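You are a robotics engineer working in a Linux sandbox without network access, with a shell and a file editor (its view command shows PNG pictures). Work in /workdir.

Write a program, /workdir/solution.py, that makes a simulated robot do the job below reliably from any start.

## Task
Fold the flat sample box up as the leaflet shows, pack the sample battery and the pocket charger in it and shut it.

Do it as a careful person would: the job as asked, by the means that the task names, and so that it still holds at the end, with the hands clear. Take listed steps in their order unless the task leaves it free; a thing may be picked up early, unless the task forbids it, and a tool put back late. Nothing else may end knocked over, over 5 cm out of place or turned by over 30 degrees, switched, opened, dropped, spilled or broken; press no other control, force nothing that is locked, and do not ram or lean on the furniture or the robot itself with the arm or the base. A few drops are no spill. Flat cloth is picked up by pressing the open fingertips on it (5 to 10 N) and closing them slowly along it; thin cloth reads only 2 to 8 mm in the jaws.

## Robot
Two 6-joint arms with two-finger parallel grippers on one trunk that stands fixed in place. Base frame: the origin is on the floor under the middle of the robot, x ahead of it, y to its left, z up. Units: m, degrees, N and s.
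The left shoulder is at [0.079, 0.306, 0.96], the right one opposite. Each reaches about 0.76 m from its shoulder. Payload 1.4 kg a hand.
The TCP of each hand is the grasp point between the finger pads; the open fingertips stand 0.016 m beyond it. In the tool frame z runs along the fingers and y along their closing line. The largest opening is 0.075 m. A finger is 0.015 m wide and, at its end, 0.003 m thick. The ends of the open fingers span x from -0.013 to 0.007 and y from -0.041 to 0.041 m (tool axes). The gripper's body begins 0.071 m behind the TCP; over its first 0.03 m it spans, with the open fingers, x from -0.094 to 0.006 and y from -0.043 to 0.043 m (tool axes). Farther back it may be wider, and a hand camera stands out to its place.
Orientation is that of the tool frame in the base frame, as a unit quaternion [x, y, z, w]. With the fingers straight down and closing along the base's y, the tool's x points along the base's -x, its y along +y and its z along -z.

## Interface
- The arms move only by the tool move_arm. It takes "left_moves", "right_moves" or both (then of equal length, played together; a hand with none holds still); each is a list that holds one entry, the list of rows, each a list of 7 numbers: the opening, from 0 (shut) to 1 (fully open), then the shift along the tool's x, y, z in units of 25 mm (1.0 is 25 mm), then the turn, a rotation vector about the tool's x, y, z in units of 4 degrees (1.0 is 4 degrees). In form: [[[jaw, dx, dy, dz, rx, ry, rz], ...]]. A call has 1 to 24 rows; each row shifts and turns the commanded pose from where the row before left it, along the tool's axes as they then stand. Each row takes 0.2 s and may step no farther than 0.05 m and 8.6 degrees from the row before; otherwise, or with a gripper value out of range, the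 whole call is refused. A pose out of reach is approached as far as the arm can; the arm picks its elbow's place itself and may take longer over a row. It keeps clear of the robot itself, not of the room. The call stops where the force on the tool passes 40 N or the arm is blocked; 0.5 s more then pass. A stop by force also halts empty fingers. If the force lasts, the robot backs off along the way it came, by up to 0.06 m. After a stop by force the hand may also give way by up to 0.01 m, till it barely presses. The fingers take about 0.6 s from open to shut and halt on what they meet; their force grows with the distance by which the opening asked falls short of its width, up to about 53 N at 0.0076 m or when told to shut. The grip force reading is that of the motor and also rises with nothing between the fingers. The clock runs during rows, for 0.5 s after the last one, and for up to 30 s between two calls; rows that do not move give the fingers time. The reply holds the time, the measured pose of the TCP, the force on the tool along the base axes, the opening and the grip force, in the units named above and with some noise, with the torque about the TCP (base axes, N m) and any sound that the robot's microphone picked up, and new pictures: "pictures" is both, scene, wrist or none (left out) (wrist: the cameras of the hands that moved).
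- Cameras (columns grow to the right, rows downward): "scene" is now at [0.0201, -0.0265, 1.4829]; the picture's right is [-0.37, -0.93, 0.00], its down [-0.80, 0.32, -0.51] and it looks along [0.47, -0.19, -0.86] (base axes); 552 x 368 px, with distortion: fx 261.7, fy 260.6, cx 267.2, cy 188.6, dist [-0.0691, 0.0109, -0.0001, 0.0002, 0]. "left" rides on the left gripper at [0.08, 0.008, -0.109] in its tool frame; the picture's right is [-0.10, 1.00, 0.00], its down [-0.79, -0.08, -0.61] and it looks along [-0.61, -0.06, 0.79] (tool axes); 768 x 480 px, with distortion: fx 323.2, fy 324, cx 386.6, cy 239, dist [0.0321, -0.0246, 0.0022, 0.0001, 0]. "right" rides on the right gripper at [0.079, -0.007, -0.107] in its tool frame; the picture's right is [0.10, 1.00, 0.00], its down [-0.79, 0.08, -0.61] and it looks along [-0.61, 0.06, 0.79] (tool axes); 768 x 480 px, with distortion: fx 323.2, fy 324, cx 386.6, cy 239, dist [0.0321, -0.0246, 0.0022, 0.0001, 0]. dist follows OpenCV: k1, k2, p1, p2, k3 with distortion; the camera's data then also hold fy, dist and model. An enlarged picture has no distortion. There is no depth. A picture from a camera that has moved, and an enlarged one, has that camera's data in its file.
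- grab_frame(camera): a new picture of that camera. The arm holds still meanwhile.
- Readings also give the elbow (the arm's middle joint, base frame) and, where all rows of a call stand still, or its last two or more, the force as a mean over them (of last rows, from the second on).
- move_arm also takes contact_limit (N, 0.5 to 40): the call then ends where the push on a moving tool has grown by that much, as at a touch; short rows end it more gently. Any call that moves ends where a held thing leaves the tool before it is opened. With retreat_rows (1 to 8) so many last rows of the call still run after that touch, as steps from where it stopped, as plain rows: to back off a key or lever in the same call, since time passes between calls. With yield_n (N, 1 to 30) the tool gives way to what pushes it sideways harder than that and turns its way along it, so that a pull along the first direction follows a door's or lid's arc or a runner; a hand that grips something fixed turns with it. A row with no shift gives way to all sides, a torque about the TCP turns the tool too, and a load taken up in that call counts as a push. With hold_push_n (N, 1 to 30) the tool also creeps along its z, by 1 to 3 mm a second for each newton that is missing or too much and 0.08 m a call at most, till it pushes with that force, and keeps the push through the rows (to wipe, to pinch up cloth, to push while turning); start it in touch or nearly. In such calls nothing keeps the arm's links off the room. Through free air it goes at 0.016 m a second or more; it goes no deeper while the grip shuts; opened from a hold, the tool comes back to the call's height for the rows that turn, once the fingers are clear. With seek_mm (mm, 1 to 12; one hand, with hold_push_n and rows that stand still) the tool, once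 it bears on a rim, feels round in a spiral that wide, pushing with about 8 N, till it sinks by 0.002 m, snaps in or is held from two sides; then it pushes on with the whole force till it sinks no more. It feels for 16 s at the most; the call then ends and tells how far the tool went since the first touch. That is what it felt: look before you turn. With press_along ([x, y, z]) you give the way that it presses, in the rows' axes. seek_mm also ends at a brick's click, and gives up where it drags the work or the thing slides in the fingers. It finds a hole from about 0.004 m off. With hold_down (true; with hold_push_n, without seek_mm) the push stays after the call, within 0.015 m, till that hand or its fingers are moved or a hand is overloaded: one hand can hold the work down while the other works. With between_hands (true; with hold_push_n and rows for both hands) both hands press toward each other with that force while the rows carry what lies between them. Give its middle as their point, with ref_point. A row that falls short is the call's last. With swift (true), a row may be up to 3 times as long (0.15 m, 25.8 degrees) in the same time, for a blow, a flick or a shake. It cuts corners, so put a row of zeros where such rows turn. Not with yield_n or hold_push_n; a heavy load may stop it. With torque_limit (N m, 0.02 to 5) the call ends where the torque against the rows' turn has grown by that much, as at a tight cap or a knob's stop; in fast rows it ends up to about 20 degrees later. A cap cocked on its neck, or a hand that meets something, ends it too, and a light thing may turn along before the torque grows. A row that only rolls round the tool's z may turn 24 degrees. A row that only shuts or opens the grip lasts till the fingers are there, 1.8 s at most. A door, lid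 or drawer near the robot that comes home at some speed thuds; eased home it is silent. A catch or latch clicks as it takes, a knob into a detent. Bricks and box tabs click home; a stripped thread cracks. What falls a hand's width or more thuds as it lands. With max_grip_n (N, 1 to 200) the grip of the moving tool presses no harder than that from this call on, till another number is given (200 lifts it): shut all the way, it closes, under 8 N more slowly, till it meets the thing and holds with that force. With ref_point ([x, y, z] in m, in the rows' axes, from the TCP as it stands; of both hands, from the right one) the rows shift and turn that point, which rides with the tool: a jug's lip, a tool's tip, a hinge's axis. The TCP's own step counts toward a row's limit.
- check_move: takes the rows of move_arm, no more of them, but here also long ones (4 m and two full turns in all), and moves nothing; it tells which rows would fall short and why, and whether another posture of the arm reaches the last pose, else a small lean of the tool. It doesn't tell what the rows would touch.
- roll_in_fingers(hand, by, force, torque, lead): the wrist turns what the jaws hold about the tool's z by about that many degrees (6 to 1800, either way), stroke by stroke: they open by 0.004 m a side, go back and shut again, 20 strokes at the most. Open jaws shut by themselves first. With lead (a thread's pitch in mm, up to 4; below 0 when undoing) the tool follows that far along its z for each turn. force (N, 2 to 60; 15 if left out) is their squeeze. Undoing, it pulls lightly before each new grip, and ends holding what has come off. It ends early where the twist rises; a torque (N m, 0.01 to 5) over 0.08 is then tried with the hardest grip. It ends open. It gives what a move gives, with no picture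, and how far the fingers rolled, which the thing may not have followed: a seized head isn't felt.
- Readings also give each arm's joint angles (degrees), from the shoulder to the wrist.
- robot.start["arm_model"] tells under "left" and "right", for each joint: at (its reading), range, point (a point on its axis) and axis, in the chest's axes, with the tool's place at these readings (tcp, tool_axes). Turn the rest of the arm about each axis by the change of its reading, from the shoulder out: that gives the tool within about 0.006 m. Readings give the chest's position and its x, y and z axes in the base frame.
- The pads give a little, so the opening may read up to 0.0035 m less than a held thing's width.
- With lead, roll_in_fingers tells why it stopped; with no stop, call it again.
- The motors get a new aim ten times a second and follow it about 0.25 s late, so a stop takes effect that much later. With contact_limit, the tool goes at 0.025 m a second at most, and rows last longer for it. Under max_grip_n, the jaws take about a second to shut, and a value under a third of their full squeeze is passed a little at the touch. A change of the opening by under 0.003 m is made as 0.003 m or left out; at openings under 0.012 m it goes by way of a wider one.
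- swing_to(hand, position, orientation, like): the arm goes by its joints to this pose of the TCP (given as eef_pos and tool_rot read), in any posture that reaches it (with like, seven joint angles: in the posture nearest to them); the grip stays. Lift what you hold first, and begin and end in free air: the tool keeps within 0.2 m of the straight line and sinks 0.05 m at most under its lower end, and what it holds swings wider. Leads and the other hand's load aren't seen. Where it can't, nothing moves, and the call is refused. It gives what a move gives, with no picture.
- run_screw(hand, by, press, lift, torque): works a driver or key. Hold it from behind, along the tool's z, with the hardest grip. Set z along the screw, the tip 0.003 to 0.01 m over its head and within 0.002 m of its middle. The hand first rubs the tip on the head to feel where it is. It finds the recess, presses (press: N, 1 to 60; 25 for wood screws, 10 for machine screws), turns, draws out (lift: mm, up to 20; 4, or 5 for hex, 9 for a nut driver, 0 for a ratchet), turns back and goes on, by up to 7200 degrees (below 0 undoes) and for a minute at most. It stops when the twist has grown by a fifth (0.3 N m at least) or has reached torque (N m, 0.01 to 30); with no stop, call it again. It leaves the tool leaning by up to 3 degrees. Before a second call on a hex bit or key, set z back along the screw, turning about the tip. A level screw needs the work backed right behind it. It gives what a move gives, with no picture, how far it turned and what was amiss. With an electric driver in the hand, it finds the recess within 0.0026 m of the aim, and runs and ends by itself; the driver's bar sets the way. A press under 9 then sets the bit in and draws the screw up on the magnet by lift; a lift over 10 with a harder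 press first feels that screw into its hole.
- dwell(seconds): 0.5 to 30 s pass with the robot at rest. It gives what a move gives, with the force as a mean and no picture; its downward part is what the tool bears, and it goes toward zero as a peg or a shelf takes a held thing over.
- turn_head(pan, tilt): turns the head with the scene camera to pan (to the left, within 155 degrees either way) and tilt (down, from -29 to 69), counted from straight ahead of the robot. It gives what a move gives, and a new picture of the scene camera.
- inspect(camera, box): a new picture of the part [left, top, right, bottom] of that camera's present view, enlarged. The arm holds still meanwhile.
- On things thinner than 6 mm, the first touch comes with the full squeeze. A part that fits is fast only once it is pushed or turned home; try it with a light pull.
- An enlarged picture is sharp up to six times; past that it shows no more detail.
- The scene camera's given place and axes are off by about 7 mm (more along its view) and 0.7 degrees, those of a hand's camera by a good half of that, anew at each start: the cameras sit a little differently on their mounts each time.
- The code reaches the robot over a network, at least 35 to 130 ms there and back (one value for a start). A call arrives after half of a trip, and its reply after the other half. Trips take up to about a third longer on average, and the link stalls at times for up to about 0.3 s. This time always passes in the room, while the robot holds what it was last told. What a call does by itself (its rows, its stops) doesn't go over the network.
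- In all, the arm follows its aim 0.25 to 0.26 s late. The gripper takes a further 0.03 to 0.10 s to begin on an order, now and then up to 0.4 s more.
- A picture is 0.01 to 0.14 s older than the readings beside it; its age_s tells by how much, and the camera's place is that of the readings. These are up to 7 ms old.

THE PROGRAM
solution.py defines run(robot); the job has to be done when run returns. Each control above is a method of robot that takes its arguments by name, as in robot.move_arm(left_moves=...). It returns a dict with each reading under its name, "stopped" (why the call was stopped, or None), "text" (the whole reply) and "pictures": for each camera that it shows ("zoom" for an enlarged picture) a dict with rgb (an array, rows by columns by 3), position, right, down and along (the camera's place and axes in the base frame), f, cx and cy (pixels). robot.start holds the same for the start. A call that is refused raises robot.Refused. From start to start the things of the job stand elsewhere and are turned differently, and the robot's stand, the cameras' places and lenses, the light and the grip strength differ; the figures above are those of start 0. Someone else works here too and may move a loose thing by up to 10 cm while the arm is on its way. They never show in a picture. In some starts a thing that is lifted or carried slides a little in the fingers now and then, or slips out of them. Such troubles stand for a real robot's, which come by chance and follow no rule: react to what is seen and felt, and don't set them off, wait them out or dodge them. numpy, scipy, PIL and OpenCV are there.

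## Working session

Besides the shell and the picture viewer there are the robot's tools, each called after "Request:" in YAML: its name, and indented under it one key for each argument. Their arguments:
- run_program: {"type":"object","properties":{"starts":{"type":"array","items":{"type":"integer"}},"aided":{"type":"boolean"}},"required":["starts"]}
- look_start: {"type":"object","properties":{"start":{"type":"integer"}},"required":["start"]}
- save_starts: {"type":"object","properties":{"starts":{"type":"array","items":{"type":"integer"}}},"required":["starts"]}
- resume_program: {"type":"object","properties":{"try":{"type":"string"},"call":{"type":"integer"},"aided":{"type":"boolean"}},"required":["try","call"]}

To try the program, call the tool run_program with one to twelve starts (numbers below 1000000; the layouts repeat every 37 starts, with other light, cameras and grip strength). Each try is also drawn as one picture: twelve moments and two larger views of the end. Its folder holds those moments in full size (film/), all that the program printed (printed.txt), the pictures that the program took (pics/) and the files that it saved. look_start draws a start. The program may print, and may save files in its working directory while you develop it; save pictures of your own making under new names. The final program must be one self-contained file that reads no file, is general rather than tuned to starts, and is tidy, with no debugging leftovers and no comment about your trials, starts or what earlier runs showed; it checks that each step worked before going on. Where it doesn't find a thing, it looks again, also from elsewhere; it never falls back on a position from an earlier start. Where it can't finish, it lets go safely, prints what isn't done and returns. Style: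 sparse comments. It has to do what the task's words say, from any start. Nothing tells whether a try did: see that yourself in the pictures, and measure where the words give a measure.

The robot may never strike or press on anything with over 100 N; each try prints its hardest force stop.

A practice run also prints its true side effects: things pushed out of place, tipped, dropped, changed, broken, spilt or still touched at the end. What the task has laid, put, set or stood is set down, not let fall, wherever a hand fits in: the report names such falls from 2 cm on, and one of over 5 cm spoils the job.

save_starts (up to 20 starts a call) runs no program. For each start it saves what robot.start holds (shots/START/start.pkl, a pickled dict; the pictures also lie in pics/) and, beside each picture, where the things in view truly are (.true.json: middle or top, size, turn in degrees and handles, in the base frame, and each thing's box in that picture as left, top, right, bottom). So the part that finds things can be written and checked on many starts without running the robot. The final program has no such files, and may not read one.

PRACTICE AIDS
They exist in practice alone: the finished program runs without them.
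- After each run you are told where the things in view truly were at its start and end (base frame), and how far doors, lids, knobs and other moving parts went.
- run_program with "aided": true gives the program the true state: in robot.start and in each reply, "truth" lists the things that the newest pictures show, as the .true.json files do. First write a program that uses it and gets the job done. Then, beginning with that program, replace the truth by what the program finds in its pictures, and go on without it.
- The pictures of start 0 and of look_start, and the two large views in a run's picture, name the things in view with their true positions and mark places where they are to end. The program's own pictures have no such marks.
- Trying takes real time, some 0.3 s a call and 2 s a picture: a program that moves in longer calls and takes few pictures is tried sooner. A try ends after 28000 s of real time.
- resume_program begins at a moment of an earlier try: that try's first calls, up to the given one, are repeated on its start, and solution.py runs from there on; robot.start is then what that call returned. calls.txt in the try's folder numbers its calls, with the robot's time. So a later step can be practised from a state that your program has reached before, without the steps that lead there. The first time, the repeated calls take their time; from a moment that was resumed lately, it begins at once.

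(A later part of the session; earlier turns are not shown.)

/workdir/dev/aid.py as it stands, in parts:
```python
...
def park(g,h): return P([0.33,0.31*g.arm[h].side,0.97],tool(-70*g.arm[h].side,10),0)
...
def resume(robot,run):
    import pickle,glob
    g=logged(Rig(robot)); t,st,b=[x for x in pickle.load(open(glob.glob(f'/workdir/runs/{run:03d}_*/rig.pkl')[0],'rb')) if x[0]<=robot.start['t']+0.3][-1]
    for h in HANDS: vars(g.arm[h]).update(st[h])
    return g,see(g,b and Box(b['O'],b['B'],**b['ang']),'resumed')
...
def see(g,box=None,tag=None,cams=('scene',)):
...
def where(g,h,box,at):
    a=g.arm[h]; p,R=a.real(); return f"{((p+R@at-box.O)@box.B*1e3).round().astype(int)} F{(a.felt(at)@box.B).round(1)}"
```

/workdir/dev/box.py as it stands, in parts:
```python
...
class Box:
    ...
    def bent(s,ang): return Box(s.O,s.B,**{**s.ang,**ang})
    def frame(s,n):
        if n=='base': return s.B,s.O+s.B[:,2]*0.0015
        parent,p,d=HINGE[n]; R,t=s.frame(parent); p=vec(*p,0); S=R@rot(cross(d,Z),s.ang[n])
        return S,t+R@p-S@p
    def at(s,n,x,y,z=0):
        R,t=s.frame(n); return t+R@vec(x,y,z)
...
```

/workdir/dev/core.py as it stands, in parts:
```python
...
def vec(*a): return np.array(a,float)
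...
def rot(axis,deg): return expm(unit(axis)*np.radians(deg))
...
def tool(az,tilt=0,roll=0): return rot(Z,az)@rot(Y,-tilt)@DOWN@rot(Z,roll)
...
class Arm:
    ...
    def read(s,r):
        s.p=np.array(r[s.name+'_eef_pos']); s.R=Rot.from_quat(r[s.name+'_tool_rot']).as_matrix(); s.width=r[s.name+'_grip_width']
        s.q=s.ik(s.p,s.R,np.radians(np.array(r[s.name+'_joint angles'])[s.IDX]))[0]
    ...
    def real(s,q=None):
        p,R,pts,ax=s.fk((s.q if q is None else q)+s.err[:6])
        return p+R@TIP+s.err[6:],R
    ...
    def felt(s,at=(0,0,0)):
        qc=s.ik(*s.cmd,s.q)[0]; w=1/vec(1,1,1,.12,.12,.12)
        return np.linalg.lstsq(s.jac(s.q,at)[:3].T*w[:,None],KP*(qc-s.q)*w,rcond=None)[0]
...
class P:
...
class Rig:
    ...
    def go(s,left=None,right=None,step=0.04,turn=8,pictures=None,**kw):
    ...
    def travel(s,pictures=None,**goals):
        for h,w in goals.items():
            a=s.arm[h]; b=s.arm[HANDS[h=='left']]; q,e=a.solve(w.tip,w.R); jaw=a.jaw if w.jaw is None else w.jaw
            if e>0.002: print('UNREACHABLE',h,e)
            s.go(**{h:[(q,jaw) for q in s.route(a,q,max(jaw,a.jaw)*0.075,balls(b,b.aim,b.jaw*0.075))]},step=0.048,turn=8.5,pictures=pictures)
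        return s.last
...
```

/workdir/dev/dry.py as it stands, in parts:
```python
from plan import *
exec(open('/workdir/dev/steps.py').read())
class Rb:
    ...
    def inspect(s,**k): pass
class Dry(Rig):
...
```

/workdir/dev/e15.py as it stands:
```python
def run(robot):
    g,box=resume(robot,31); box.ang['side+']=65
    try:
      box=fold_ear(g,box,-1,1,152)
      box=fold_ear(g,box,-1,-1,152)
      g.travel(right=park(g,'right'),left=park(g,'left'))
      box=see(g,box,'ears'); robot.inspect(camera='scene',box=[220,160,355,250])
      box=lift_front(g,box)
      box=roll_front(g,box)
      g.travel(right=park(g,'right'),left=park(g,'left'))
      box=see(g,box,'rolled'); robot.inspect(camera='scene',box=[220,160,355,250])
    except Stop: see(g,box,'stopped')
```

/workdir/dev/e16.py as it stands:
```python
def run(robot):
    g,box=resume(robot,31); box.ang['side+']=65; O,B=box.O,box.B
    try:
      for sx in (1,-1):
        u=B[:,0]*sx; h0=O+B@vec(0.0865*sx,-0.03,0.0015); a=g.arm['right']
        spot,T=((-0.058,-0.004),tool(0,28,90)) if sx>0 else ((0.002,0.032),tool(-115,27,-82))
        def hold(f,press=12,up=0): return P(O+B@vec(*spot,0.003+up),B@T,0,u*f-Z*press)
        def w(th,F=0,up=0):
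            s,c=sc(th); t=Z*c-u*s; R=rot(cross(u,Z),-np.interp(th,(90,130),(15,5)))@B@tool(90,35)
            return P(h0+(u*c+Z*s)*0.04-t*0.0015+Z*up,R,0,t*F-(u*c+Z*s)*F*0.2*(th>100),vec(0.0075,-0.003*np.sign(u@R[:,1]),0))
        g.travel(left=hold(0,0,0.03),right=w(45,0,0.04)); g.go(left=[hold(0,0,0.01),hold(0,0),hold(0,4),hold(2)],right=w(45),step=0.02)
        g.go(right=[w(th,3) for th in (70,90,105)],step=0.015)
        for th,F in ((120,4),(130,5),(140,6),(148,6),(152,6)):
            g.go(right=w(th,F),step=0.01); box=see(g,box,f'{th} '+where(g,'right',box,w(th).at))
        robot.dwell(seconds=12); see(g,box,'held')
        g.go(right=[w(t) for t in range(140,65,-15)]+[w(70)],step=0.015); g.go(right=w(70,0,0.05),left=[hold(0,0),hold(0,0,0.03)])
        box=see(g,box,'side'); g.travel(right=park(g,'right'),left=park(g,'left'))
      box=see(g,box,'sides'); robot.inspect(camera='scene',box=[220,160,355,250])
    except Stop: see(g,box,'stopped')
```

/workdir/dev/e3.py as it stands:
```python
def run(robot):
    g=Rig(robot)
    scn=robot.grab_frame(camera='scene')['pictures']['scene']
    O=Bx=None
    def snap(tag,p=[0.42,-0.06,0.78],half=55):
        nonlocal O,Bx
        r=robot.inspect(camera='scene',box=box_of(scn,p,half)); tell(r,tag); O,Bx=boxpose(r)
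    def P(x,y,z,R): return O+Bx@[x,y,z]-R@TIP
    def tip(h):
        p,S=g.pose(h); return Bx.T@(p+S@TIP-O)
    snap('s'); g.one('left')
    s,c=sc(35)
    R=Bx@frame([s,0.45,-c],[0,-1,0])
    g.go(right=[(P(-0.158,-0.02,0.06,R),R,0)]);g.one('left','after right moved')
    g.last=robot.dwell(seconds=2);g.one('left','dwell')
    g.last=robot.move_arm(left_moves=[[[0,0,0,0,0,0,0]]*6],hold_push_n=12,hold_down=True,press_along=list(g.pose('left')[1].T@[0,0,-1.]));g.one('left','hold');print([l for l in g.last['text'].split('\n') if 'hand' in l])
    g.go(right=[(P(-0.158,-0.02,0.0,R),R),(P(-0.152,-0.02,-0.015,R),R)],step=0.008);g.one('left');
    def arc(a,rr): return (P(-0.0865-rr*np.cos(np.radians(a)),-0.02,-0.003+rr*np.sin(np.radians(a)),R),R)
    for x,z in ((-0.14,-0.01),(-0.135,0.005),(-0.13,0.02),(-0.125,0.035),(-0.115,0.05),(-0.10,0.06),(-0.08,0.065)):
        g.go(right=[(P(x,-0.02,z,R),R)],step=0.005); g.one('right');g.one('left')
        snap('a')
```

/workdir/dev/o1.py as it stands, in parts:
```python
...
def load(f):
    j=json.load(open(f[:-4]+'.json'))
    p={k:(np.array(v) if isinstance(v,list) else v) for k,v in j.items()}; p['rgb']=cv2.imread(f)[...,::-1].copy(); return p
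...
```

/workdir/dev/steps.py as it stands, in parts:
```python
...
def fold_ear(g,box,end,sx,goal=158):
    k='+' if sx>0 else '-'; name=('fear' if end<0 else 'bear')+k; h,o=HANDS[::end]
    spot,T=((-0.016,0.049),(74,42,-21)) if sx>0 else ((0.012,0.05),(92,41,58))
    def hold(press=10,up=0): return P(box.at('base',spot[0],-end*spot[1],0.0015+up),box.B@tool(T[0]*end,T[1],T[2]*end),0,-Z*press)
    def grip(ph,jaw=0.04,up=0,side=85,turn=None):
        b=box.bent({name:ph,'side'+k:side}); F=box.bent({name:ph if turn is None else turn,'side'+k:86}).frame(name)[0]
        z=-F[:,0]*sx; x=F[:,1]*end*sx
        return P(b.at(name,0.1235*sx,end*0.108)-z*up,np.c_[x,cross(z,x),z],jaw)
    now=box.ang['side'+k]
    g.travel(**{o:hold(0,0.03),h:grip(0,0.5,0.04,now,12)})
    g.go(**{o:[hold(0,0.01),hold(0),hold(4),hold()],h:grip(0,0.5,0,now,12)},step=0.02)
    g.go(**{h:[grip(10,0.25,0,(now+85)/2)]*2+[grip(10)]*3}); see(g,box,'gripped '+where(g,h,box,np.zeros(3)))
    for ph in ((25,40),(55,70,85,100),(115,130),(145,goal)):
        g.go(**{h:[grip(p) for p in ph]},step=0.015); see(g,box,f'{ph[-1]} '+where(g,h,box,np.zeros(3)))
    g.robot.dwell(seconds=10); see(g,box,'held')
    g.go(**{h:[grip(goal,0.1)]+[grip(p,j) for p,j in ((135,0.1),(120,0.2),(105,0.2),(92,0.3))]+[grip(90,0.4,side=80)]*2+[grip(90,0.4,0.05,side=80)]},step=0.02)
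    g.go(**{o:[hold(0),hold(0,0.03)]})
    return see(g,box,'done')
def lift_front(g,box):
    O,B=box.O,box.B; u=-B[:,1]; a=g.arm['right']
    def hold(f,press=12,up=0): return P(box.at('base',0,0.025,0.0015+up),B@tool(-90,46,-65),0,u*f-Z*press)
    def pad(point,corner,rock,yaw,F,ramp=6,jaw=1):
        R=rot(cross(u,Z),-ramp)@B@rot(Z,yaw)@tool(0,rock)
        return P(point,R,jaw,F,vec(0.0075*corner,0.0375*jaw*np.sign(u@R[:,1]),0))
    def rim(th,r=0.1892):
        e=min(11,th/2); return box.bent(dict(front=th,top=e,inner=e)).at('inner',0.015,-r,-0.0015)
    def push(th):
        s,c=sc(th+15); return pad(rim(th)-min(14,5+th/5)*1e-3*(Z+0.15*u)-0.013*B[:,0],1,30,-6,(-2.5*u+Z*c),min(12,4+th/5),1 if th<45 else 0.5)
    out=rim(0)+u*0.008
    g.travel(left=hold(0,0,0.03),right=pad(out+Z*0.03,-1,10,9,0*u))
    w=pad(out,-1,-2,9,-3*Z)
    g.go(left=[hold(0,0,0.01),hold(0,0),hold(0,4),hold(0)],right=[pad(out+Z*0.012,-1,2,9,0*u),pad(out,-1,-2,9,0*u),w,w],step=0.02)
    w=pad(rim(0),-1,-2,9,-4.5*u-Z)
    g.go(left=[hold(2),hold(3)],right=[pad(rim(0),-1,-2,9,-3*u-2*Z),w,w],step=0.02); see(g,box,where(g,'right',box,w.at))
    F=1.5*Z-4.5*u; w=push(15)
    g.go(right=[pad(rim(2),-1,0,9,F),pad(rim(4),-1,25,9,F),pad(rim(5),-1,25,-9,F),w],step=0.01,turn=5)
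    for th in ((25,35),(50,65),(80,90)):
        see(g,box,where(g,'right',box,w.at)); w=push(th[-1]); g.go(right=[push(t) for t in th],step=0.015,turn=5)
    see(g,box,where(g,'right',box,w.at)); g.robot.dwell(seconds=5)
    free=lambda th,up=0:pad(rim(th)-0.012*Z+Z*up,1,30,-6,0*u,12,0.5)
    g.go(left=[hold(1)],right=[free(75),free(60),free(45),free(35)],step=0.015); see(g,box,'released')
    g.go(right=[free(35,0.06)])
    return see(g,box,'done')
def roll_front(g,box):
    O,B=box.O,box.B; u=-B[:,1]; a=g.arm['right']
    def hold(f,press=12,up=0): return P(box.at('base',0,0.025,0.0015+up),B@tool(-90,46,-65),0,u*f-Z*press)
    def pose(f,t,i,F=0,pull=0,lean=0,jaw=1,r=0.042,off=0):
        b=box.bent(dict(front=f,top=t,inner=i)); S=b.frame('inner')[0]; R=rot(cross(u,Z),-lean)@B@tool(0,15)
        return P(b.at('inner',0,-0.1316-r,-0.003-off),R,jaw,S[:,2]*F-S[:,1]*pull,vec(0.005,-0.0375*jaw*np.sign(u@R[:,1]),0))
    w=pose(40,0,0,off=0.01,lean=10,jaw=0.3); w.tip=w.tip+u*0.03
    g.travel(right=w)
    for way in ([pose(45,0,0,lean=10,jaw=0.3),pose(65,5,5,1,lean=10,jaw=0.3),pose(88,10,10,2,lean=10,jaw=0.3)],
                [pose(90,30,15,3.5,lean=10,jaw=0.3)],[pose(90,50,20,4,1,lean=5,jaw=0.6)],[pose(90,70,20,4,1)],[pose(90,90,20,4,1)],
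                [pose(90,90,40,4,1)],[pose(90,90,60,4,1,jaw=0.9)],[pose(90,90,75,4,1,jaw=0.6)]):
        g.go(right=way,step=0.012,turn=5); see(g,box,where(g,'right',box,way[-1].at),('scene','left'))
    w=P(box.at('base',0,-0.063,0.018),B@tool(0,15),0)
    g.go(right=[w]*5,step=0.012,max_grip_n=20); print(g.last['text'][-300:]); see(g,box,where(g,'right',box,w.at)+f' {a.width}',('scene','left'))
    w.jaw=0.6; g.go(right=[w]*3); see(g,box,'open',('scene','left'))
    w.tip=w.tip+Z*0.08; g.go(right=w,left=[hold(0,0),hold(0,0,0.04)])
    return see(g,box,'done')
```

```bash
cd /workdir
python3 - <<'EOF'
s=open('dev/steps.py').read()
s=s.replace("up=0,side=85,turn=None","up=0,side=87,turn=None").replace("side=80","side=83").replace("(now+85)/2","(now+87)/2")
s=s.replace("""[pose(90,30,15,3.5,lean=10,jaw=0.3)],[pose(90,50,20,4,1,lean=5,jaw=0.6)],[pose(90,70,20,4,1)],[pose(90,90,20,4,1)],
                [pose(90,90,40,4,1)],[pose(90,90,60,4,1,jaw=0.9)],[pose(90,90,75,4,1,jaw=0.6)]):
        g.go(right=way,step=0.012,turn=5); see(g,box,where(g,'right',box,way[-1].at),('scene','left'))""",
"""[pose(88,25,20,2.5,lean=10,jaw=0.3)],[pose(88,40,30,3,lean=5,jaw=0.6)],[pose(88,50,40,3.5)],[pose(88,55,55,4)],
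                [pose(88,60,70,4)],[pose(88,70,80,4,jaw=0.9)],[pose(90,80,85,4,jaw=0.6)]):
        g.go(right=way,step=0.012,turn=5); see(g,box,where(g,'right',box,way[-1].at),('scene','left'))
        if a.felt(way[-1].at)[2]<-14: return box""")
s=s.replace("print(g.last['text'][-300:]); ","print([l for l in g.last['text'].split('\\n') if 'lick' in l or 'sound' in l]); ")
s=s.replace("((25,35),(50,65),(80,90))","((25,35),(50,65),(78,84))")
s=s.replace("g.go(right=w,left=[hold(0,0),hold(0,0,0.04)])","g.go(right=w); g.go(left=[hold(0,0),hold(0,0,0.04)])")
s=s.replace("see(g,box,'gripped '+where(g,h,box,np.zeros(3)))","").replace("; see(g,box,f'{ph[-1]} '+where(g,h,box,np.zeros(3)))","")
open('dev/steps.py','w').write(s)
EOF
sed -i "s/resume(robot,31); box.ang\['side+'\]=65/resume(robot,34)/" dev/e15.py; sed -i "s/      box=roll_front(g,box)/      box=roll_front(g,box); robot.inspect(camera='scene',box=[220,160,355,250])/" dev/e15.py; ./mk e15; tail -3 runs/034_start5/calls.txt
```

```text
137 216.3 s move_arm
138 216.4 s grab_frame
139 216.5 s inspect
```

Request:
resume_program:
  try: "034_start5"
  call: 139
  aided: true

```text
start 5: the program ran to its end; ended at 262 s after 21 calls; force stops 0; side effects: sb box left front ear is still touched; picture: runs/035_start5/film.png
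truly, at the start (base frame, m): flat sample box middle [0.386, -0.048, 0.741], turned 0.0 degrees; sample battery middle [0.291, 0.3, 0.748], turned 130.0 degrees; flat sample box inside top [0.386, -0.047, 0.743], turned 0.0 degrees; pocket charger middle [0.467, -0.303, 0.749], turned -81.0 degrees; flat sample box left lid wing middle [0.282, 0.141, 0.741], turned to 0.0 degrees (shut 90.0, open 0.0); flat sample box lid middle [0.386, 0.138, 0.741], turned to -0.0 degrees (shut 90.0, open 0.0); flat sample box left back ear middle [0.27, 0.044, 0.741], turned to 0.0 degrees (shut 90.0, open 0.0); flat sample box lid flap middle [0.386, 0.224, 0.741], turned to -0.0 degrees (shut 90.0, open 0.0); flat sample box back wall middle [0.386, 0.047, 0.741], turned to -0.0 degrees (shut 90.0, open 0.0); flat sample box right lid wing middle [0.489, 0.141, 0.741], turned to 0.0 degrees (shut 90.0, open 0.0); flat sample box left side middle [0.27, -0.049, 0.741], turned to -0.0 degrees (shut 90.0, open 0.0); flat sample box right back ear middle [0.501, 0.044, 0.741], turned to 0.0 degrees (shut 90.0, open 0.0); flat sample box right side middle [0.502, -0.048, 0.741], turned to -0.0 degrees (shut 90.0, open 0.0); flat sample box left front ear middle [0.271, -0.141, 0.741], turned to -0.0 degrees (shut 90.0, open 0.0); flat sample box front wall middle [0.386, -0.144, 0.741], turned to -0.0 degrees (shut 90.0, open 0.0); flat sample box inner wall middle [0.386, -0.208, 0.741], turned to -0.0 degrees (shut 90.0, open 0.0)
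truly, at the end (base frame, m): flat sample box middle [0.388, -0.05, 0.742], turned 1.0 degrees; sample battery middle [0.291, 0.3, 0.748], turned 130.0 degrees; flat sample box inside top [0.388, -0.048, 0.743], turned 1.0 degrees; pocket charger middle [0.467, -0.303, 0.749], turned -81.0 degrees; flat sample box left front ear middle [0.328, -0.126, 0.773], turned to 68.1 degrees (shut 90.0, open 0.0); flat sample box back wall middle [0.386, 0.046, 0.742], turned to -0.0 degrees (shut 90.0, open 0.0); flat sample box front wall middle [0.39, -0.146, 0.742], turned to 0.0 degrees (shut 90.0, open 0.0); flat sample box right back ear middle [0.478, 0.044, 0.77], turned to -1.1 degrees (shut 90.0, open 0.0); flat sample box wall top middle [0.39, -0.178, 0.742], turned to -0.0 degrees (shut 90.0, open 0.0); flat sample box left side middle [0.299, -0.052, 0.771], turned to 85.5 degrees (shut 90.0, open 0.0); flat sample box right side middle [0.479, -0.048, 0.77], turned to 79.8 degrees (shut 90.0, open 0.0); flat sample box inner wall middle [0.391, -0.21, 0.742], turned to -0.0 degrees (shut 90.0, open 0.0); flat sample box left back ear middle [0.296, 0.041, 0.77], turned to -1.0 degrees (shut 90.0, open 0.0); flat sample box right front ear middle [0.452, -0.112, 0.775], turned to 89.6 degrees (shut 90.0, open 0.0); flat sample box lid middle [0.384, 0.136, 0.742], turned to 0.0 degrees (shut 90.0, open 0.0); flat sample box right lid wing middle [0.487, 0.141, 0.742], turned to 0.0 degrees (shut 90.0, open 0.0)
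truly, parts that move: flat sample box left lid wing turns from 90 (shut) to 0 (open) degrees: 0 at the start, 0 to 0 on the way, 0 at the end; flat sample box lid turns from 90 (shut) to 0 (open) degrees: -0 at the start, -0 to -0 on the way, 0 at the end; flat sample box left back ear turns from 90 (shut) to 0 (open) degrees: 0 at the start, -7 to 0 on the way, -1 at the end; flat sample box lid flap turns from 90 (shut) to 0 (open) degrees: -0 at the start, -0 to -0 on the way, 0 at the end; flat sample box back wall turns from 90 (shut) to 0 (open) degrees: -0 at the start, -0 to -0 on the way, -0 at the end; flat sample box right lid wing turns from 90 (shut) to 0 (open) degrees: 0 at the start, 0 to 0 on the way, 0 at the end; flat sample box left side turns from 90 (shut) to 0 (open) degrees: -0 at the start, -0 to 138.2 on the way, 85.5 at the end; flat sample box right back ear turns from 90 (shut) to 0 (open) degrees: 0 at the start, -5.4 to 0 on the way, -1.1 at the end
resumed | [ 0.389 -0.049] 2 0 side-82
held | [ 0.387 -0.05 ] 1 0 side+83 fear+150 side-82
done | [ 0.388 -0.05 ] 1 0 side+80 fear+90 side-82
STOP right stopped in row 5 (right hand): the held thing left the tool; the commanded pose is now the measured one []
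stopped | [ 0.388 -0.05 ] 1 0 side+80 fear+90 side-86 fear-68
```

```bash
cd /workdir && sed -i "s/def grip(ph,jaw=0.04,/def grip(ph,jaw=0.005,/" dev/steps.py && ./mk e15
```

```text
(no output)
```

Request:
resume_program:
  try: "034_start5"
  call: 139
  aided: true

```text
start 5: the program ran to its end; ended at 336 s after 73 calls; force stops 0; side effects: none; picture: runs/036_start5/film.png
truly, at the start (base frame, m): flat sample box middle [0.386, -0.048, 0.741], turned 0.0 degrees; sample battery middle [0.291, 0.3, 0.748], turned 130.0 degrees; flat sample box inside top [0.386, -0.047, 0.743], turned 0.0 degrees; pocket charger middle [0.467, -0.303, 0.749], turned -81.0 degrees; flat sample box left lid wing middle [0.282, 0.141, 0.741], turned to 0.0 degrees (shut 90.0, open 0.0); flat sample box lid middle [0.386, 0.138, 0.741], turned to -0.0 degrees (shut 90.0, open 0.0); flat sample box left back ear middle [0.27, 0.044, 0.741], turned to 0.0 degrees (shut 90.0, open 0.0); flat sample box lid flap middle [0.386, 0.224, 0.741], turned to -0.0 degrees (shut 90.0, open 0.0); flat sample box back wall middle [0.386, 0.047, 0.741], turned to -0.0 degrees (shut 90.0, open 0.0); flat sample box right lid wing middle [0.489, 0.141, 0.741], turned to 0.0 degrees (shut 90.0, open 0.0); flat sample box left side middle [0.27, -0.049, 0.741], turned to -0.0 degrees (shut 90.0, open 0.0); flat sample box right back ear middle [0.501, 0.044, 0.741], turned to 0.0 degrees (shut 90.0, open 0.0); flat sample box right side middle [0.502, -0.048, 0.741], turned to -0.0 degrees (shut 90.0, open 0.0); flat sample box left front ear middle [0.271, -0.141, 0.741], turned to -0.0 degrees (shut 90.0, open 0.0); flat sample box front wall middle [0.386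, -0.144, 0.741], turned to -0.0 degrees (shut 90.0, open 0.0); flat sample box inner wall middle [0.386, -0.208, 0.741], turned to -0.0 degrees (shut 90.0, open 0.0)
truly, at the end (base frame, m): flat sample box middle [0.387, -0.049, 0.742], turned 0.0 degrees; sample battery middle [0.291, 0.3, 0.748], turned 130.0 degrees; flat sample box inside top [0.387, -0.048, 0.743], turned 0.0 degrees; pocket charger middle [0.467, -0.303, 0.749], turned -81.0 degrees; flat sample box inner wall middle [0.388, -0.145, 0.822], turned to 28.0 degrees (shut 90.0, open 0.0); flat sample box wall top middle [0.388, -0.152, 0.791], turned to 25.1 degrees (shut 90.0, open 0.0); flat sample box lid flap middle [0.385, 0.223, 0.741], turned to 0.0 degrees (shut 90.0, open 0.0); flat sample box left front ear middle [0.325, -0.113, 0.775], turned to 89.4 degrees (shut 90.0, open 0.0); flat sample box front wall middle [0.388, -0.134, 0.765], turned to 52.8 degrees (shut 90.0, open 0.0); flat sample box left lid wing middle [0.282, 0.139, 0.742], turned to 0.0 degrees (shut 90.0, open 0.0); flat sample box lid middle [0.386, 0.137, 0.742], turned to -0.0 degrees (shut 90.0, open 0.0); flat sample box right front ear middle [0.45, -0.113, 0.775], turned to 89.1 degrees (shut 90.0, open 0.0); flat sample box right lid wing middle [0.489, 0.141, 0.742], turned to 0.0 degrees (shut 90.0, open 0.0); flat sample box left back ear middle [0.295, 0.043, 0.77], turned to -0.9 degrees (shut 90.0, open 0.0); flat sample box left side middle [0.296, -0.05, 0.77], turned to 80.2 degrees (shut 90.0, open 0.0); flat sample box back wall middle [0.386, 0.046, 0.742], turned to -0.0 degrees (shut 90.0, open 0.0)
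truly, parts that move: flat sample box left lid wing turns from 90 (shut) to 0 (open) degrees: 0 at the start, 0 to 0 on the way, 0 at the end; flat sample box lid turns from 90 (shut) to 0 (open) degrees: -0 at the start, -0 to -0 on the way, -0 at the end; flat sample box left back ear turns from 90 (shut) to 0 (open) degrees: 0 at the start, -1 to 0 on the way, -0.9 at the end; flat sample box lid flap turns from 90 (shut) to 0 (open) degrees: -0 at the start, -0 to -0 on the way, 0 at the end; flat sample box back wall turns from 90 (shut) to 0 (open) degrees: -0 at the start, -0 to 0.1 on the way, -0 at the end; flat sample box right lid wing turns from 90 (shut) to 0 (open) degrees: 0 at the start, 0 to 0 on the way, 0 at the end; flat sample box left side turns from 90 (shut) to 0 (open) degrees: -0 at the start, -0 to 85.7 on the way, 80.2 at the end; flat sample box right back ear turns from 90 (shut) to 0 (open) degrees: 0 at the start, -1.1 to 0 on the way, -1 at the end
resumed | [ 0.389 -0.049] 2 0 side-82
held | [ 0.387 -0.051] 0 0 side+85 fear+150 side-82
done | [ 0.388 -0.051] 0 0 side+78 fear+89 side-82
held | [ 0.387 -0.051] 0 0 side+78 fear+89 side-85 fear-150
done | [ 0.387 -0.052] 0 0 side+78 fear+89 side-79 fear-89
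ears | [ 0.387 -0.052] 0 0 fear+89 side-79 fear-89
[  17 -182    0] F[ 0.   3.  -1.1] | [ 0.387 -0.052] 0 0 side+78 fear+89 side-79 fear-89
[   5 -173   41] F[ 0.9  1.6 -0.7] | [ 0.387 -0.052] 0 0 front14 top8 inner8 side+78 fear+89 side-79 fear-89
[   5 -149   77] F[-0.1  2.3  0.3] | [ 0.387 -0.052] 0 0 front34 top10 inner9 side+78 fear+89 side-79 fear-89
[  6 -86 108] F[-0.   0.9 -0. ] | [ 0.387 -0.052] 0 0 front72 top8 inner7 side+78 fear+89 side-79 fear-89
[  5 -50 113] F[ 0.6  1.7 -1.5] | [ 0.387 -0.052] 0 0 front91 top8 inner6 side+78 fear+92 side-79 fear-92
released | [ 0.387 -0.052] 0 0 front50 side+78 fear+89 side-79 fear-89
done | [ 0.387 -0.052] 0 0 front50 side+78 fear+89 side-79 fear-89
[ -1 -56 108] F[ 0.3  1.7 -1. ] | [ 0.387 -0.052] 0 0 front91 top6 inner5 side+78 fear+92 side-79 fear-92
[ -1 -40 103] F[ 1.   2.3 -4.3] | [ 0.387 -0.052] 0 0 front94 top14 inner12 side+78 fear+106 side-79 fear-109
[ -1 -23  89] F[ 1.3  1.  -5.7] | [ 0.387 -0.052] 0 0 front94 top38 inner14 side+78 fear+110 side-79 fear-113
[ -1 -18  77] F[ 1.5  0.3 -7.8] | [ 0.387 -0.052] 0 0 front94 top53 inner15 side+79 fear+111 side-79 fear-110
[ -1 -17  68] F[  2.1   0.  -11.5] | [ 0.387 -0.052] 0 0 front94 top43 inner39 side+80 fear+111 side-80 fear-110
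[ -1 -19  63] F[  3.1   0.1 -15.5] | [ 0.387 -0.052] 0 0 front93 top32 inner56 side+80 fear+109 side-80 fear-108
rolled | [ 0.387 -0.049] 0 0 front53 top25 inner28 fear+89 side-80 fear-89
```

```bash
cd /workdir
python3 - <<'EOF'
s=open('dev/steps.py').read()
s=s[:s.index('def roll_front')]+'''def roll_front(g,box):
    O,B=box.O,box.B; u=-B[:,1]; a=g.arm['right']; cams=('scene','left','right')
    def hold(f=0,press=0,jaw=0,up=0,side=91):
        b=box.bent({'side+':side}); return P(b.at('side+',0.0865+0.034,0.02)+Z*up,B@tool(-90,30),jaw,u*f-Z*press)
    def pose(f,t,i,F=0,az=-70,tilt=22,jaw=1,r=0.042,off=0,pull=0,lean=0):
        b=box.bent(dict(front=f,top=t,inner=i)); S=b.frame('inner')[0]; R=B@tool(az,lean)@rot(X,-tilt)
        return P(b.at('inner',-0.043,-0.1316-r,-0.003-off),R,jaw,S[:,2]*F+u*pull,vec(0.005*az/-70,0.0375*jaw,0))
    def step(way,tag='',**k):
        g.go(right=way,step=0.012,turn=5,**k); see(g,box,tag+where(g,'right',box,way[-1].at),cams)
        if a.felt(way[-1].at)[2]<-16: raise Stop
    w=pose(45,0,0,off=0.01); w.tip=w.tip+u*0.025
    now=box.ang['side+']
    g.travel(left=hold(0,0,0.5,0.04,now),right=w)
    g.go(left=[hold(0,0,0.5,0,now),hold(0,0,0.2,0,86),hold(0,0,0.2),hold(),hold(),hold(),hold(0,4),hold(1,8)],step=0.02)
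    step([pose(45,0,0),pose(65,5,5,1),pose(88,10,10,2)])
    step([pose(88,25,15,2.5),pose(88,40,15,3),pose(88,52,18,3.5)])
    step([pose(88,52,18,3.5,tilt=22+10*k,jaw=1-0.33*k) for k in (0.33,0.66,1,1)],'side ')
    step([pose(90,70,20,4,tilt=30,jaw=0.67)])
    step([pose(90,82,22,4.5,tilt=25,jaw=0.64)])
    step([pose(90,82,22,4.5,tilt=20,jaw=0.9),pose(90,82,22,4.5,tilt=-6),pose(90,82,22,4.5,-35,-8,lean=4),pose(90,82,22,4.5,0,0,lean=8)],'swung ')
    step([pose(90,88,40,4,0,0,lean=8)])
    step([pose(90,90,60,4,0,0,0.9,lean=8)])
    step([pose(90,90,75,4,0,0,0.6,lean=8)])
    w=P(box.at('base',-0.043,-0.063,0.018),B@tool(0,8),0)
    g.go(right=[w]*5,step=0.012,max_grip_n=30); print([l for l in g.last['text'].split('\\n') if 'lick' in l or 'sound' in l]); see(g,box,where(g,'right',box,w.at)+f' {a.width}',cams)
    w.jaw=0.6; g.go(right=[w]*3); see(g,box,'open',cams)
    w.tip=w.tip+Z*0.08; g.go(right=w); g.go(left=[hold(),hold(0,0,0.4),hold(0,0,0.4),hold(0,0,0.4,0.05)])
    return see(g,box,'done')
'''
open('dev/steps.py','w').write(s)
EOF
cat > dev/o10.py <<'EOF'
from dry import *
Arm.felt=lambda s,at=0:np.zeros(3)
g=Dry(); g.verbose=True; box=see(g,Box(O,B,**{'side+':78,'side-':78,'fear+':90,'fear-':90,'front':50})); roll_front(g,box)
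EOF
cd dev; python3 o10.py; cd ..; grep -n grab_frame runs/036_start5/calls.txt | sed -n '28,50p' | tr '\n' ';'
```

```text
  1 l 15 gap218 cgap218 trunk189 table130 lim17 off0 xmax573
  2 r 21 gap169 cgap169 trunk57 table111 lim17 off0 xmax420
  3 l 11 gap181 cgap174 trunk216 table90 lim43 off41 xmax570
  4 r 13 gap86 cgap73 trunk66 table114 lim20 off7 xmax370
  5 r 6 gap78 cgap65 trunk56 table126 lim14 off16 xmax369
  6 r 4 gap81 cgap75 trunk49 table117 lim14 off18 xmax368
  7 r 2 gap85 cgap85 trunk38 table102 lim13 off29 xmax367
  8 r 2 gap90 cgap100 trunk41 table98 lim13 off35 xmax368
! 9 r 22 gap2 cgap10 trunk47 table101 lim13 off33 xmax458
! 10 r 2 gap10 cgap12 trunk51 table121 lim53 off23 xmax455
  11 r 2 gap18 cgap18 trunk48 table109 lim55 off26 xmax455
  12 r 1 gap15 cgap30 trunk47 table105 lim57 off26 xmax455
! 13 r 7 gap11 cgap13 trunk49 table104 lim58 off17 xmax455
[]
! 14 r 3 gap11 cgap8 trunk53 table104 lim60 off0 xmax455
  15 r 2 gap13 cgap21 trunk72 table144 lim43 off0 xmax457
  16 l 6 gap12 cgap12 trunk222 table91 lim41 off21 xmax562
70:70 80.9 s grab_frame;71:71 81.0 s grab_frame;77:77 102.3 s grab_frame;80:80 105.8 s grab_frame;88:88 133.2 s grab_frame;91:91 136.6 s grab_frame;94:94 142.4 s grab_frame;95:95 142.5 s grab_frame;101:101 153.7 s grab_frame;103:103 154.8 s grab_frame;105:105 155.9 s grab_frame;107:107 156.8 s grab_frame;109:109 157.8 s grab_frame;111:111 170.5 s grab_frame;114:114 174.0 s grab_frame;122:122 190.7 s grab_frame;124:124 191.6 s grab_frame;126:126 192.7 s grab_frame;128:128 193.6 s grab_frame;130:130 194.6 s grab_frame;132:132 207.3 s grab_frame;135:135 210.6 s grab_frame;138:138 216.4 s grab_frame;
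```

```bash
cd /workdir && sed -i "s/0.0865+0.034,0.02)+Z\*up,B@tool(-90,30)/0.0865+0.034,0.03)+Z*up,B@tool(-90,36)/; s/lean=8/lean=15/g; s/lean=4/lean=8/; s/w=P(box.at('base',-0.043,-0.063,0.018),B@tool(0,8),0)/w=P(box.at('base',-0.043,-0.063,0.018),B@tool(0,15),0)/" dev/steps.py && cd dev && python3 o10.py | sed -n '3p;9,20p'; cd ..; python3 - <<'EOF'
import pickle
L=pickle.load(open('/workdir/runs/036_start5/rig.pkl','rb'))
for t,st,b in L: 
    if 280<t<320: print(round(t,1),st['right']['cmd'][0].round(3),round(b['ang']['front']))
EOF
awk '$2>300 && $2<316' runs/036_start5/calls.txt
cat > dev/e17.py <<'EOF'
def run(robot):
    g,box=resume(robot,36); box.ang['side+']=78
    try:
      g.go(left=[P(g.arm['left'].real()[0]+Z*z,g.arm['left'].real()[1],0) for z in (0,0.03)],step=0.02)
      box=roll_front(g,box); robot.inspect(camera='scene',box=[220,160,355,250])
      g.travel(right=park(g,'right'),left=park(g,'left'))
      box=see(g,box,'rolled'); robot.inspect(camera='scene',box=[220,160,355,250])
    except Stop: see(g,box,'stopped')
EOF
./mk e17
```

```text
  3 l 11 gap195 cgap195 trunk223 table75 lim51 off43 xmax570
  9 r 22 gap22 cgap30 trunk38 table101 lim13 off33 xmax446
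  10 r 2 gap26 cgap32 trunk32 table123 lim54 off26 xmax429
  11 r 2 gap39 cgap42 trunk30 table111 lim52 off28 xmax430
  12 r 1 gap50 cgap54 trunk30 table107 lim52 off28 xmax430
  13 r 7 gap47 cgap38 trunk33 table106 lim53 off19 xmax430
[]
  14 r 3 gap47 cgap30 trunk38 table106 lim54 off0 xmax429
  15 r 2 gap33 cgap41 trunk52 table145 lim51 off0 xmax432
  16 l 6 gap33 cgap33 trunk228 table76 lim49 off22 xmax563
283.4 [ 0.327 -0.313  0.986] 0
286.2 [ 0.327 -0.313  0.986] 0
289.7 [ 0.327 -0.313  0.986] 0
292.5 [ 0.385 -0.216  0.788] 0
294.8 [ 0.387 -0.215  0.754] 0
296.2 [ 0.392 -0.185  0.76 ] 0
299.9 [ 0.396 -0.182  0.809] 0
301.4 [ 0.395 -0.154  0.848] 14
303.2 [ 0.391 -0.118  0.874] 34
304.5 [ 0.39  -0.077  0.877] 72
313.0 [ 0.401 -0.189  0.838] 91
314.1 [ 0.401 -0.189  0.898] 50
315.6 [ 0.386 -0.254  0.815] 50
319.1 [ 0.387 -0.114  0.864] 50
178 301.4 s move_arm
179 301.5 s grab_frame
180 303.2 s move_arm
181 303.3 s grab_frame
182 304.5 s move_arm
183 304.6 s grab_frame
184 310.2 s dwell
185 313.0 s move_arm
186 313.1 s grab_frame
187 314.1 s move_arm
188 314.2 s grab_frame
189 315.6 s move_arm
```

Request:
resume_program:
  try: "036_start5"
  call: 188
  aided: true

```text
start 5: the program ran to its end; ended at 360 s after 57 calls; force stops 0; side effects: none; picture: runs/037_start5/film.png
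truly, at the start (base frame, m): flat sample box middle [0.386, -0.048, 0.741], turned 0.0 degrees; sample battery middle [0.291, 0.3, 0.748], turned 130.0 degrees; flat sample box inside top [0.386, -0.047, 0.743], turned 0.0 degrees; pocket charger middle [0.467, -0.303, 0.749], turned -81.0 degrees; flat sample box left lid wing middle [0.282, 0.141, 0.741], turned to 0.0 degrees (shut 90.0, open 0.0); flat sample box lid middle [0.386, 0.138, 0.741], turned to -0.0 degrees (shut 90.0, open 0.0); flat sample box left back ear middle [0.27, 0.044, 0.741], turned to 0.0 degrees (shut 90.0, open 0.0); flat sample box lid flap middle [0.386, 0.224, 0.741], turned to -0.0 degrees (shut 90.0, open 0.0); flat sample box back wall middle [0.386, 0.047, 0.741], turned to -0.0 degrees (shut 90.0, open 0.0); flat sample box right lid wing middle [0.489, 0.141, 0.741], turned to 0.0 degrees (shut 90.0, open 0.0); flat sample box left side middle [0.27, -0.049, 0.741], turned to -0.0 degrees (shut 90.0, open 0.0); flat sample box right back ear middle [0.501, 0.044, 0.741], turned to 0.0 degrees (shut 90.0, open 0.0); flat sample box right side middle [0.502, -0.048, 0.741], turned to -0.0 degrees (shut 90.0, open 0.0); flat sample box left front ear middle [0.271, -0.141, 0.741], turned to -0.0 degrees (shut 90.0, open 0.0); flat sample box front wall middle [0.386, -0.144, 0.741], turned to -0.0 degrees (shut 90.0, open 0.0); flat sample box inner wall middle [0.386, -0.208, 0.741], turned to -0.0 degrees (shut 90.0, open 0.0)
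truly, at the end (base frame, m): flat sample box middle [0.389, -0.056, 0.742], turned 1.0 degrees; sample battery middle [0.291, 0.3, 0.748], turned 130.0 degrees; flat sample box inside top [0.389, -0.055, 0.743], turned 1.0 degrees; pocket charger middle [0.467, -0.303, 0.749], turned -81.0 degrees; flat sample box inner wall middle [0.39, -0.135, 0.812], turned to 34.6 degrees (shut 90.0, open 0.0); flat sample box wall top middle [0.391, -0.158, 0.79], turned to 54.3 degrees (shut 90.0, open 0.0); flat sample box lid flap middle [0.386, 0.216, 0.741], turned to -0.0 degrees (shut 90.0, open 0.0); flat sample box left front ear middle [0.329, -0.121, 0.774], turned to 88.8 degrees (shut 90.0, open 0.0); flat sample box front wall middle [0.39, -0.141, 0.764], turned to 51.7 degrees (shut 90.0, open 0.0); flat sample box left lid wing middle [0.284, 0.132, 0.742], turned to 0.1 degrees (shut 90.0, open 0.0); flat sample box lid middle [0.387, 0.13, 0.742], turned to 0.0 degrees (shut 90.0, open 0.0); flat sample box right front ear middle [0.452, -0.119, 0.774], turned to 89.1 degrees (shut 90.0, open 0.0); flat sample box left side middle [0.299, -0.057, 0.77], turned to 82.5 degrees (shut 90.0, open 0.0); flat sample box right lid wing middle [0.491, 0.134, 0.742], turned to 0.5 degrees (shut 90.0, open 0.0); flat sample box left back ear middle [0.298, 0.035, 0.77], turned to -0.9 degrees (shut 90.0, open 0.0); flat sample box back wall middle [0.388, 0.039, 0.742], turned to -0.0 degrees (shut 90.0, open 0.0)
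truly, parts that move: flat sample box left lid wing turns from 90 (shut) to 0 (open) degrees: 0 at the start, 0 to 0.1 on the way, 0.1 at the end; flat sample box lid turns from 90 (shut) to 0 (open) degrees: -0 at the start, -0 to 0.1 on the way, 0 at the end; flat sample box left back ear turns from 90 (shut) to 0 (open) degrees: 0 at the start, -1 to 0 on the way, -0.9 at the end; flat sample box lid flap turns from 90 (shut) to 0 (open) degrees: -0 at the start, -0 to -0 on the way, -0 at the end; flat sample box back wall turns from 90 (shut) to 0 (open) degrees: -0 at the start, -0 to 0.1 on the way, -0 at the end; flat sample box right lid wing turns from 90 (shut) to 0 (open) degrees: 0 at the start, 0 to 0.5 on the way, 0.5 at the end; flat sample box left side turns from 90 (shut) to 0 (open) degrees: -0 at the start, -0 to 91.9 on the way, 82.5 at the end; flat sample box right back ear turns from 90 (shut) to 0 (open) degrees: 0 at the start, -1.1 to 0 on the way, -1 at the end
resumed | [ 0.387 -0.052] 0 0 front50 side+78 fear+89 side-79 fear-89
[-46 -57 109] F[ 2.4  3.5 -4.5] | [ 0.391 -0.052] 0 0 front90 top7 inner6 side+90 fear+90 side-79 fear-91
[-44 -36  81] F[ 2.5  4.7 -8. ] | [ 0.391 -0.052] 0 0 front91 top43 inner15 side+90 fear+94 side-79 fear-97
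side [-46 -34  76] F[ 2.   4.3 -5.4] | [ 0.391 -0.052] 0 0 front91 top53 inner13 side+90 fear+94 side-92 fear-95
[-46 -31  61] F[  5.    5.7 -12. ] | [ 0.391 -0.052] 0 0 front90 top68 inner28 side+91 fear+90 side-92 fear-90
[-47 -29  50] F[  3.7   3.9 -11.1] | [ 0.391 -0.052] 0 0 front88 top81 inner44 side+91 fear+90 side-91 fear-90
swung [-44 -27  48] F[-0.3 -0.4 -2.7] | [ 0.391 -0.052] 0 0 front89 top79 inner38 side+91 fear+90 side-88 fear-92
[-45 -34  37] F[ 0.2 -0.5 -5.6] | [ 0.391 -0.052] 0 0 front88 top93 inner41 side+91 fear+90 side-89 fear-90
[-44 -42  30] F[ 0.9 -1.1 -7.7] | [ 0.391 -0.052] 0 0 front89 top97 inner52 side+91 side-90 fear-90
[-45 -51  25] F[ 1.1 -2.3 -6.2] | [ 0.39  -0.057] 1 0 front89 top97 inner60 side+91 side-90 fear-90
[]
[-44 -62  24] F[ 1.1 -0.2 -3.7] 0.0206 | [ 0.39  -0.057] 1 0 front89 top91 inner71 side+90 side-89 fear-90
open | [ 0.39  -0.057] 1 0 front88 top88 inner59 side+90 side-89 fear-90
done | [ 0.389 -0.056] 1 0 front52 top54 inner35 side+82 side-82 fear-89
rolled | [ 0.389 -0.056] 1 0 front52 top54 inner35 fear+89 side-82 fear-89
```

```bash
cd /workdir
awk '$2>336 && $2<352' runs/037_start5/calls.txt
cat > dev/e18.py <<'EOF'
def run(robot):
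    g,box=resume(robot,37); a=g.arm['right']; B=box.B; cams=('scene','left','right')
    def do(tag,way,**k):
        g.go(right=way,step=0.012,turn=4,**k); print([l for l in g.last['text'].split('\n') if 'lick' in l or 'sound' in l],g.last['right_finger_force'],a.width); see(g,box,tag+where(g,'right',box,np.zeros(3)),cams)
    def w(z,jaw=0,rock=0,F=(0,0,0)): return P(box.at('base',-0.043,-0.063,z),rot(B[:,0],rock)@B@tool(0,15),jaw,F)
    try:
        do('full',[w(0.018)]*5,max_grip_n=200)
        for r in (10,-10,0): do(f'rock{r}',[w(0.018,0,r)]*3)
        do('open',[w(0.018,0.35)]*3); do('low',[w(0.008,0.4)]*3+[w(0.008)]*5)
        do('open',[w(0.008,0.5)]*3)
        robot.inspect(camera='left',box=[200,0,600,250])
    except Stop: see(g,box,'stopped')
EOF
./mk e18
```

```text
213 336.1 s grab_frame
214 341.1 s move_arm
215 341.2 s grab_frame
216 341.3 s grab_frame
217 341.4 s grab_frame
218 342.6 s move_arm
219 342.7 s grab_frame
220 342.8 s grab_frame
221 342.9 s grab_frame
222 343.9 s move_arm
223 344.0 s grab_frame
224 344.1 s grab_frame
225 344.2 s grab_frame
226 345.0 s move_arm
227 345.1 s grab_frame
228 345.2 s grab_frame
229 345.3 s grab_frame
230 347.3 s move_arm
231 347.4 s grab_frame
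232 347.5 s grab_frame
233 347.6 s grab_frame
234 349.1 s move_arm
235 349.2 s grab_frame
236 349.3 s grab_frame
237 349.4 s grab_frame
238 350.6 s move_arm
```

Request:
resume_program:
  try: "037_start5"
  call: 233
  aided: true

```text
start 5: the program ran to its end; ended at 363 s after 30 calls; force stops 0; side effects: sb box right side is still touched; picture: runs/038_start5/film.png
truly, at the start (base frame, m): flat sample box middle [0.386, -0.048, 0.741], turned 0.0 degrees; sample battery middle [0.291, 0.3, 0.748], turned 130.0 degrees; flat sample box inside top [0.386, -0.047, 0.743], turned 0.0 degrees; pocket charger middle [0.467, -0.303, 0.749], turned -81.0 degrees; flat sample box left lid wing middle [0.282, 0.141, 0.741], turned to 0.0 degrees (shut 90.0, open 0.0); flat sample box lid middle [0.386, 0.138, 0.741], turned to -0.0 degrees (shut 90.0, open 0.0); flat sample box left back ear middle [0.27, 0.044, 0.741], turned to 0.0 degrees (shut 90.0, open 0.0); flat sample box lid flap middle [0.386, 0.224, 0.741], turned to -0.0 degrees (shut 90.0, open 0.0); flat sample box back wall middle [0.386, 0.047, 0.741], turned to -0.0 degrees (shut 90.0, open 0.0); flat sample box right lid wing middle [0.489, 0.141, 0.741], turned to 0.0 degrees (shut 90.0, open 0.0); flat sample box left side middle [0.27, -0.049, 0.741], turned to -0.0 degrees (shut 90.0, open 0.0); flat sample box right back ear middle [0.501, 0.044, 0.741], turned to 0.0 degrees (shut 90.0, open 0.0); flat sample box right side middle [0.502, -0.048, 0.741], turned to -0.0 degrees (shut 90.0, open 0.0); flat sample box left front ear middle [0.271, -0.141, 0.741], turned to -0.0 degrees (shut 90.0, open 0.0); flat sample box front wall middle [0.386, -0.144,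 0.741], turned to -0.0 degrees (shut 90.0, open 0.0); flat sample box inner wall middle [0.386, -0.208, 0.741], turned to -0.0 degrees (shut 90.0, open 0.0)
truly, at the end (base frame, m): flat sample box middle [0.392, -0.055, 0.741], turned 1.0 degrees; sample battery middle [0.291, 0.3, 0.748], turned 130.0 degrees; flat sample box inside top [0.392, -0.053, 0.743], turned 1.0 degrees; pocket charger middle [0.467, -0.303, 0.749], turned -81.0 degrees; flat sample box left front ear middle [0.335, -0.119, 0.771], turned to 89.6 degrees (shut 90.0, open 0.0); flat sample box right side middle [0.478, -0.054, 0.771], turned to 91.1 degrees (shut 90.0, open 0.0); flat sample box front wall middle [0.393, -0.121, 0.771], turned to 89.7 degrees (shut 90.0, open 0.0); flat sample box inner wall middle [0.393, -0.114, 0.772], turned to 102.5 degrees (shut 90.0, open 0.0); flat sample box right back ear middle [0.478, 0.039, 0.771], turned to -1.0 degrees (shut 90.0, open 0.0); flat sample box wall top middle [0.393, -0.118, 0.8], turned to 76.6 degrees (shut 90.0, open 0.0); flat sample box left side middle [0.305, -0.056, 0.771], turned to 88.6 degrees (shut 90.0, open 0.0); flat sample box back wall middle [0.391, 0.041, 0.742], turned to 0.0 degrees (shut 90.0, open 0.0); flat sample box right lid wing middle [0.494, 0.136, 0.742], turned to 0.2 degrees (shut 90.0, open 0.0); flat sample box left back ear middle [0.304, 0.037, 0.77], turned to -0.9 degrees (shut 90.0, open 0.0); flat sample box lid middle [0.39, 0.132, 0.742], turned to -0.0 degrees (shut 90.0, open 0.0); flat sample box left lid wing middle [0.287, 0.134, 0.742], turned to 0.1 degrees (shut 90.0, open 0.0)
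truly, parts that move: flat sample box left lid wing turns from 90 (shut) to 0 (open) degrees: 0 at the start, 0 to 0.1 on the way, 0.1 at the end; flat sample box lid turns from 90 (shut) to 0 (open) degrees: -0 at the start, -0 to 0.1 on the way, -0 at the end; flat sample box left back ear turns from 90 (shut) to 0 (open) degrees: 0 at the start, -0.9 to 0 on the way, -0.9 at the end; flat sample box lid flap turns from 90 (shut) to 0 (open) degrees: -0 at the start, -0 to -0 on the way, -0 at the end; flat sample box back wall turns from 90 (shut) to 0 (open) degrees: -0 at the start, -1.1 to 1 on the way, 0 at the end; flat sample box right lid wing turns from 90 (shut) to 0 (open) degrees: 0 at the start, 0 to 0.2 on the way, 0.2 at the end; flat sample box left side turns from 90 (shut) to 0 (open) degrees: -0 at the start, -0 to 91.9 on the way, 88.6 at the end; flat sample box right back ear turns from 90 (shut) to 0 (open) degrees: 0 at the start, -1.1 to 0 on the way, -1 at the end
resumed | [ 0.39  -0.057] 1 0 front90 top91 inner72 side+90 fear+90 side-89 fear-90
[] 35.6 0.0174
full[-47 -59  24] F[ 1.8 -0.8 -4. ] | [ 0.39  -0.057] 1 0 front89 top82 inner85 side+90 fear+90 side-89 fear-90
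[] 46.7 0.0109
rock10[-47 -62  25] F[ 2.   2.6 -6.5] | [ 0.39  -0.057] 1 2 front90 top69 inner109 side+91 side-88 fear-90
[] 42.1 0.01
rock-10[-47 -59  26] F[ 2.6 -2.8 -4.7] | [ 0.392 -0.054] 0 1 front90 top77 inner103 side+91 side-89 fear-90
[] 34.8 0.0087
rock0[-46 -60  24] F[ 1.6  0.1 -4.2] | [ 0.392 -0.054] 0 0 front90 top72 inner108 side+91 side-88 fear-90
[] 0.0 0.0267
open[-47 -59  24] F[ 1.8  0.  -4.3] | [ 0.392 -0.054] 0 0 front90 top75 inner104 side+91 side-88 fear-90
[] 51.8 0.0085
low[-42 -60  13] F[ 0.5 -0.4 -2.2] | [ 0.392 -0.055] 1 0 front90 top76 inner104 side+91 side-89 fear-90
[] 0.1 0.0376
open[-42 -60  12] F[ 0.4 -0.4 -1.9] | [ 0.392 -0.055] 1 0 front90 top77 inner102 side+91 side-89 fear-90
```

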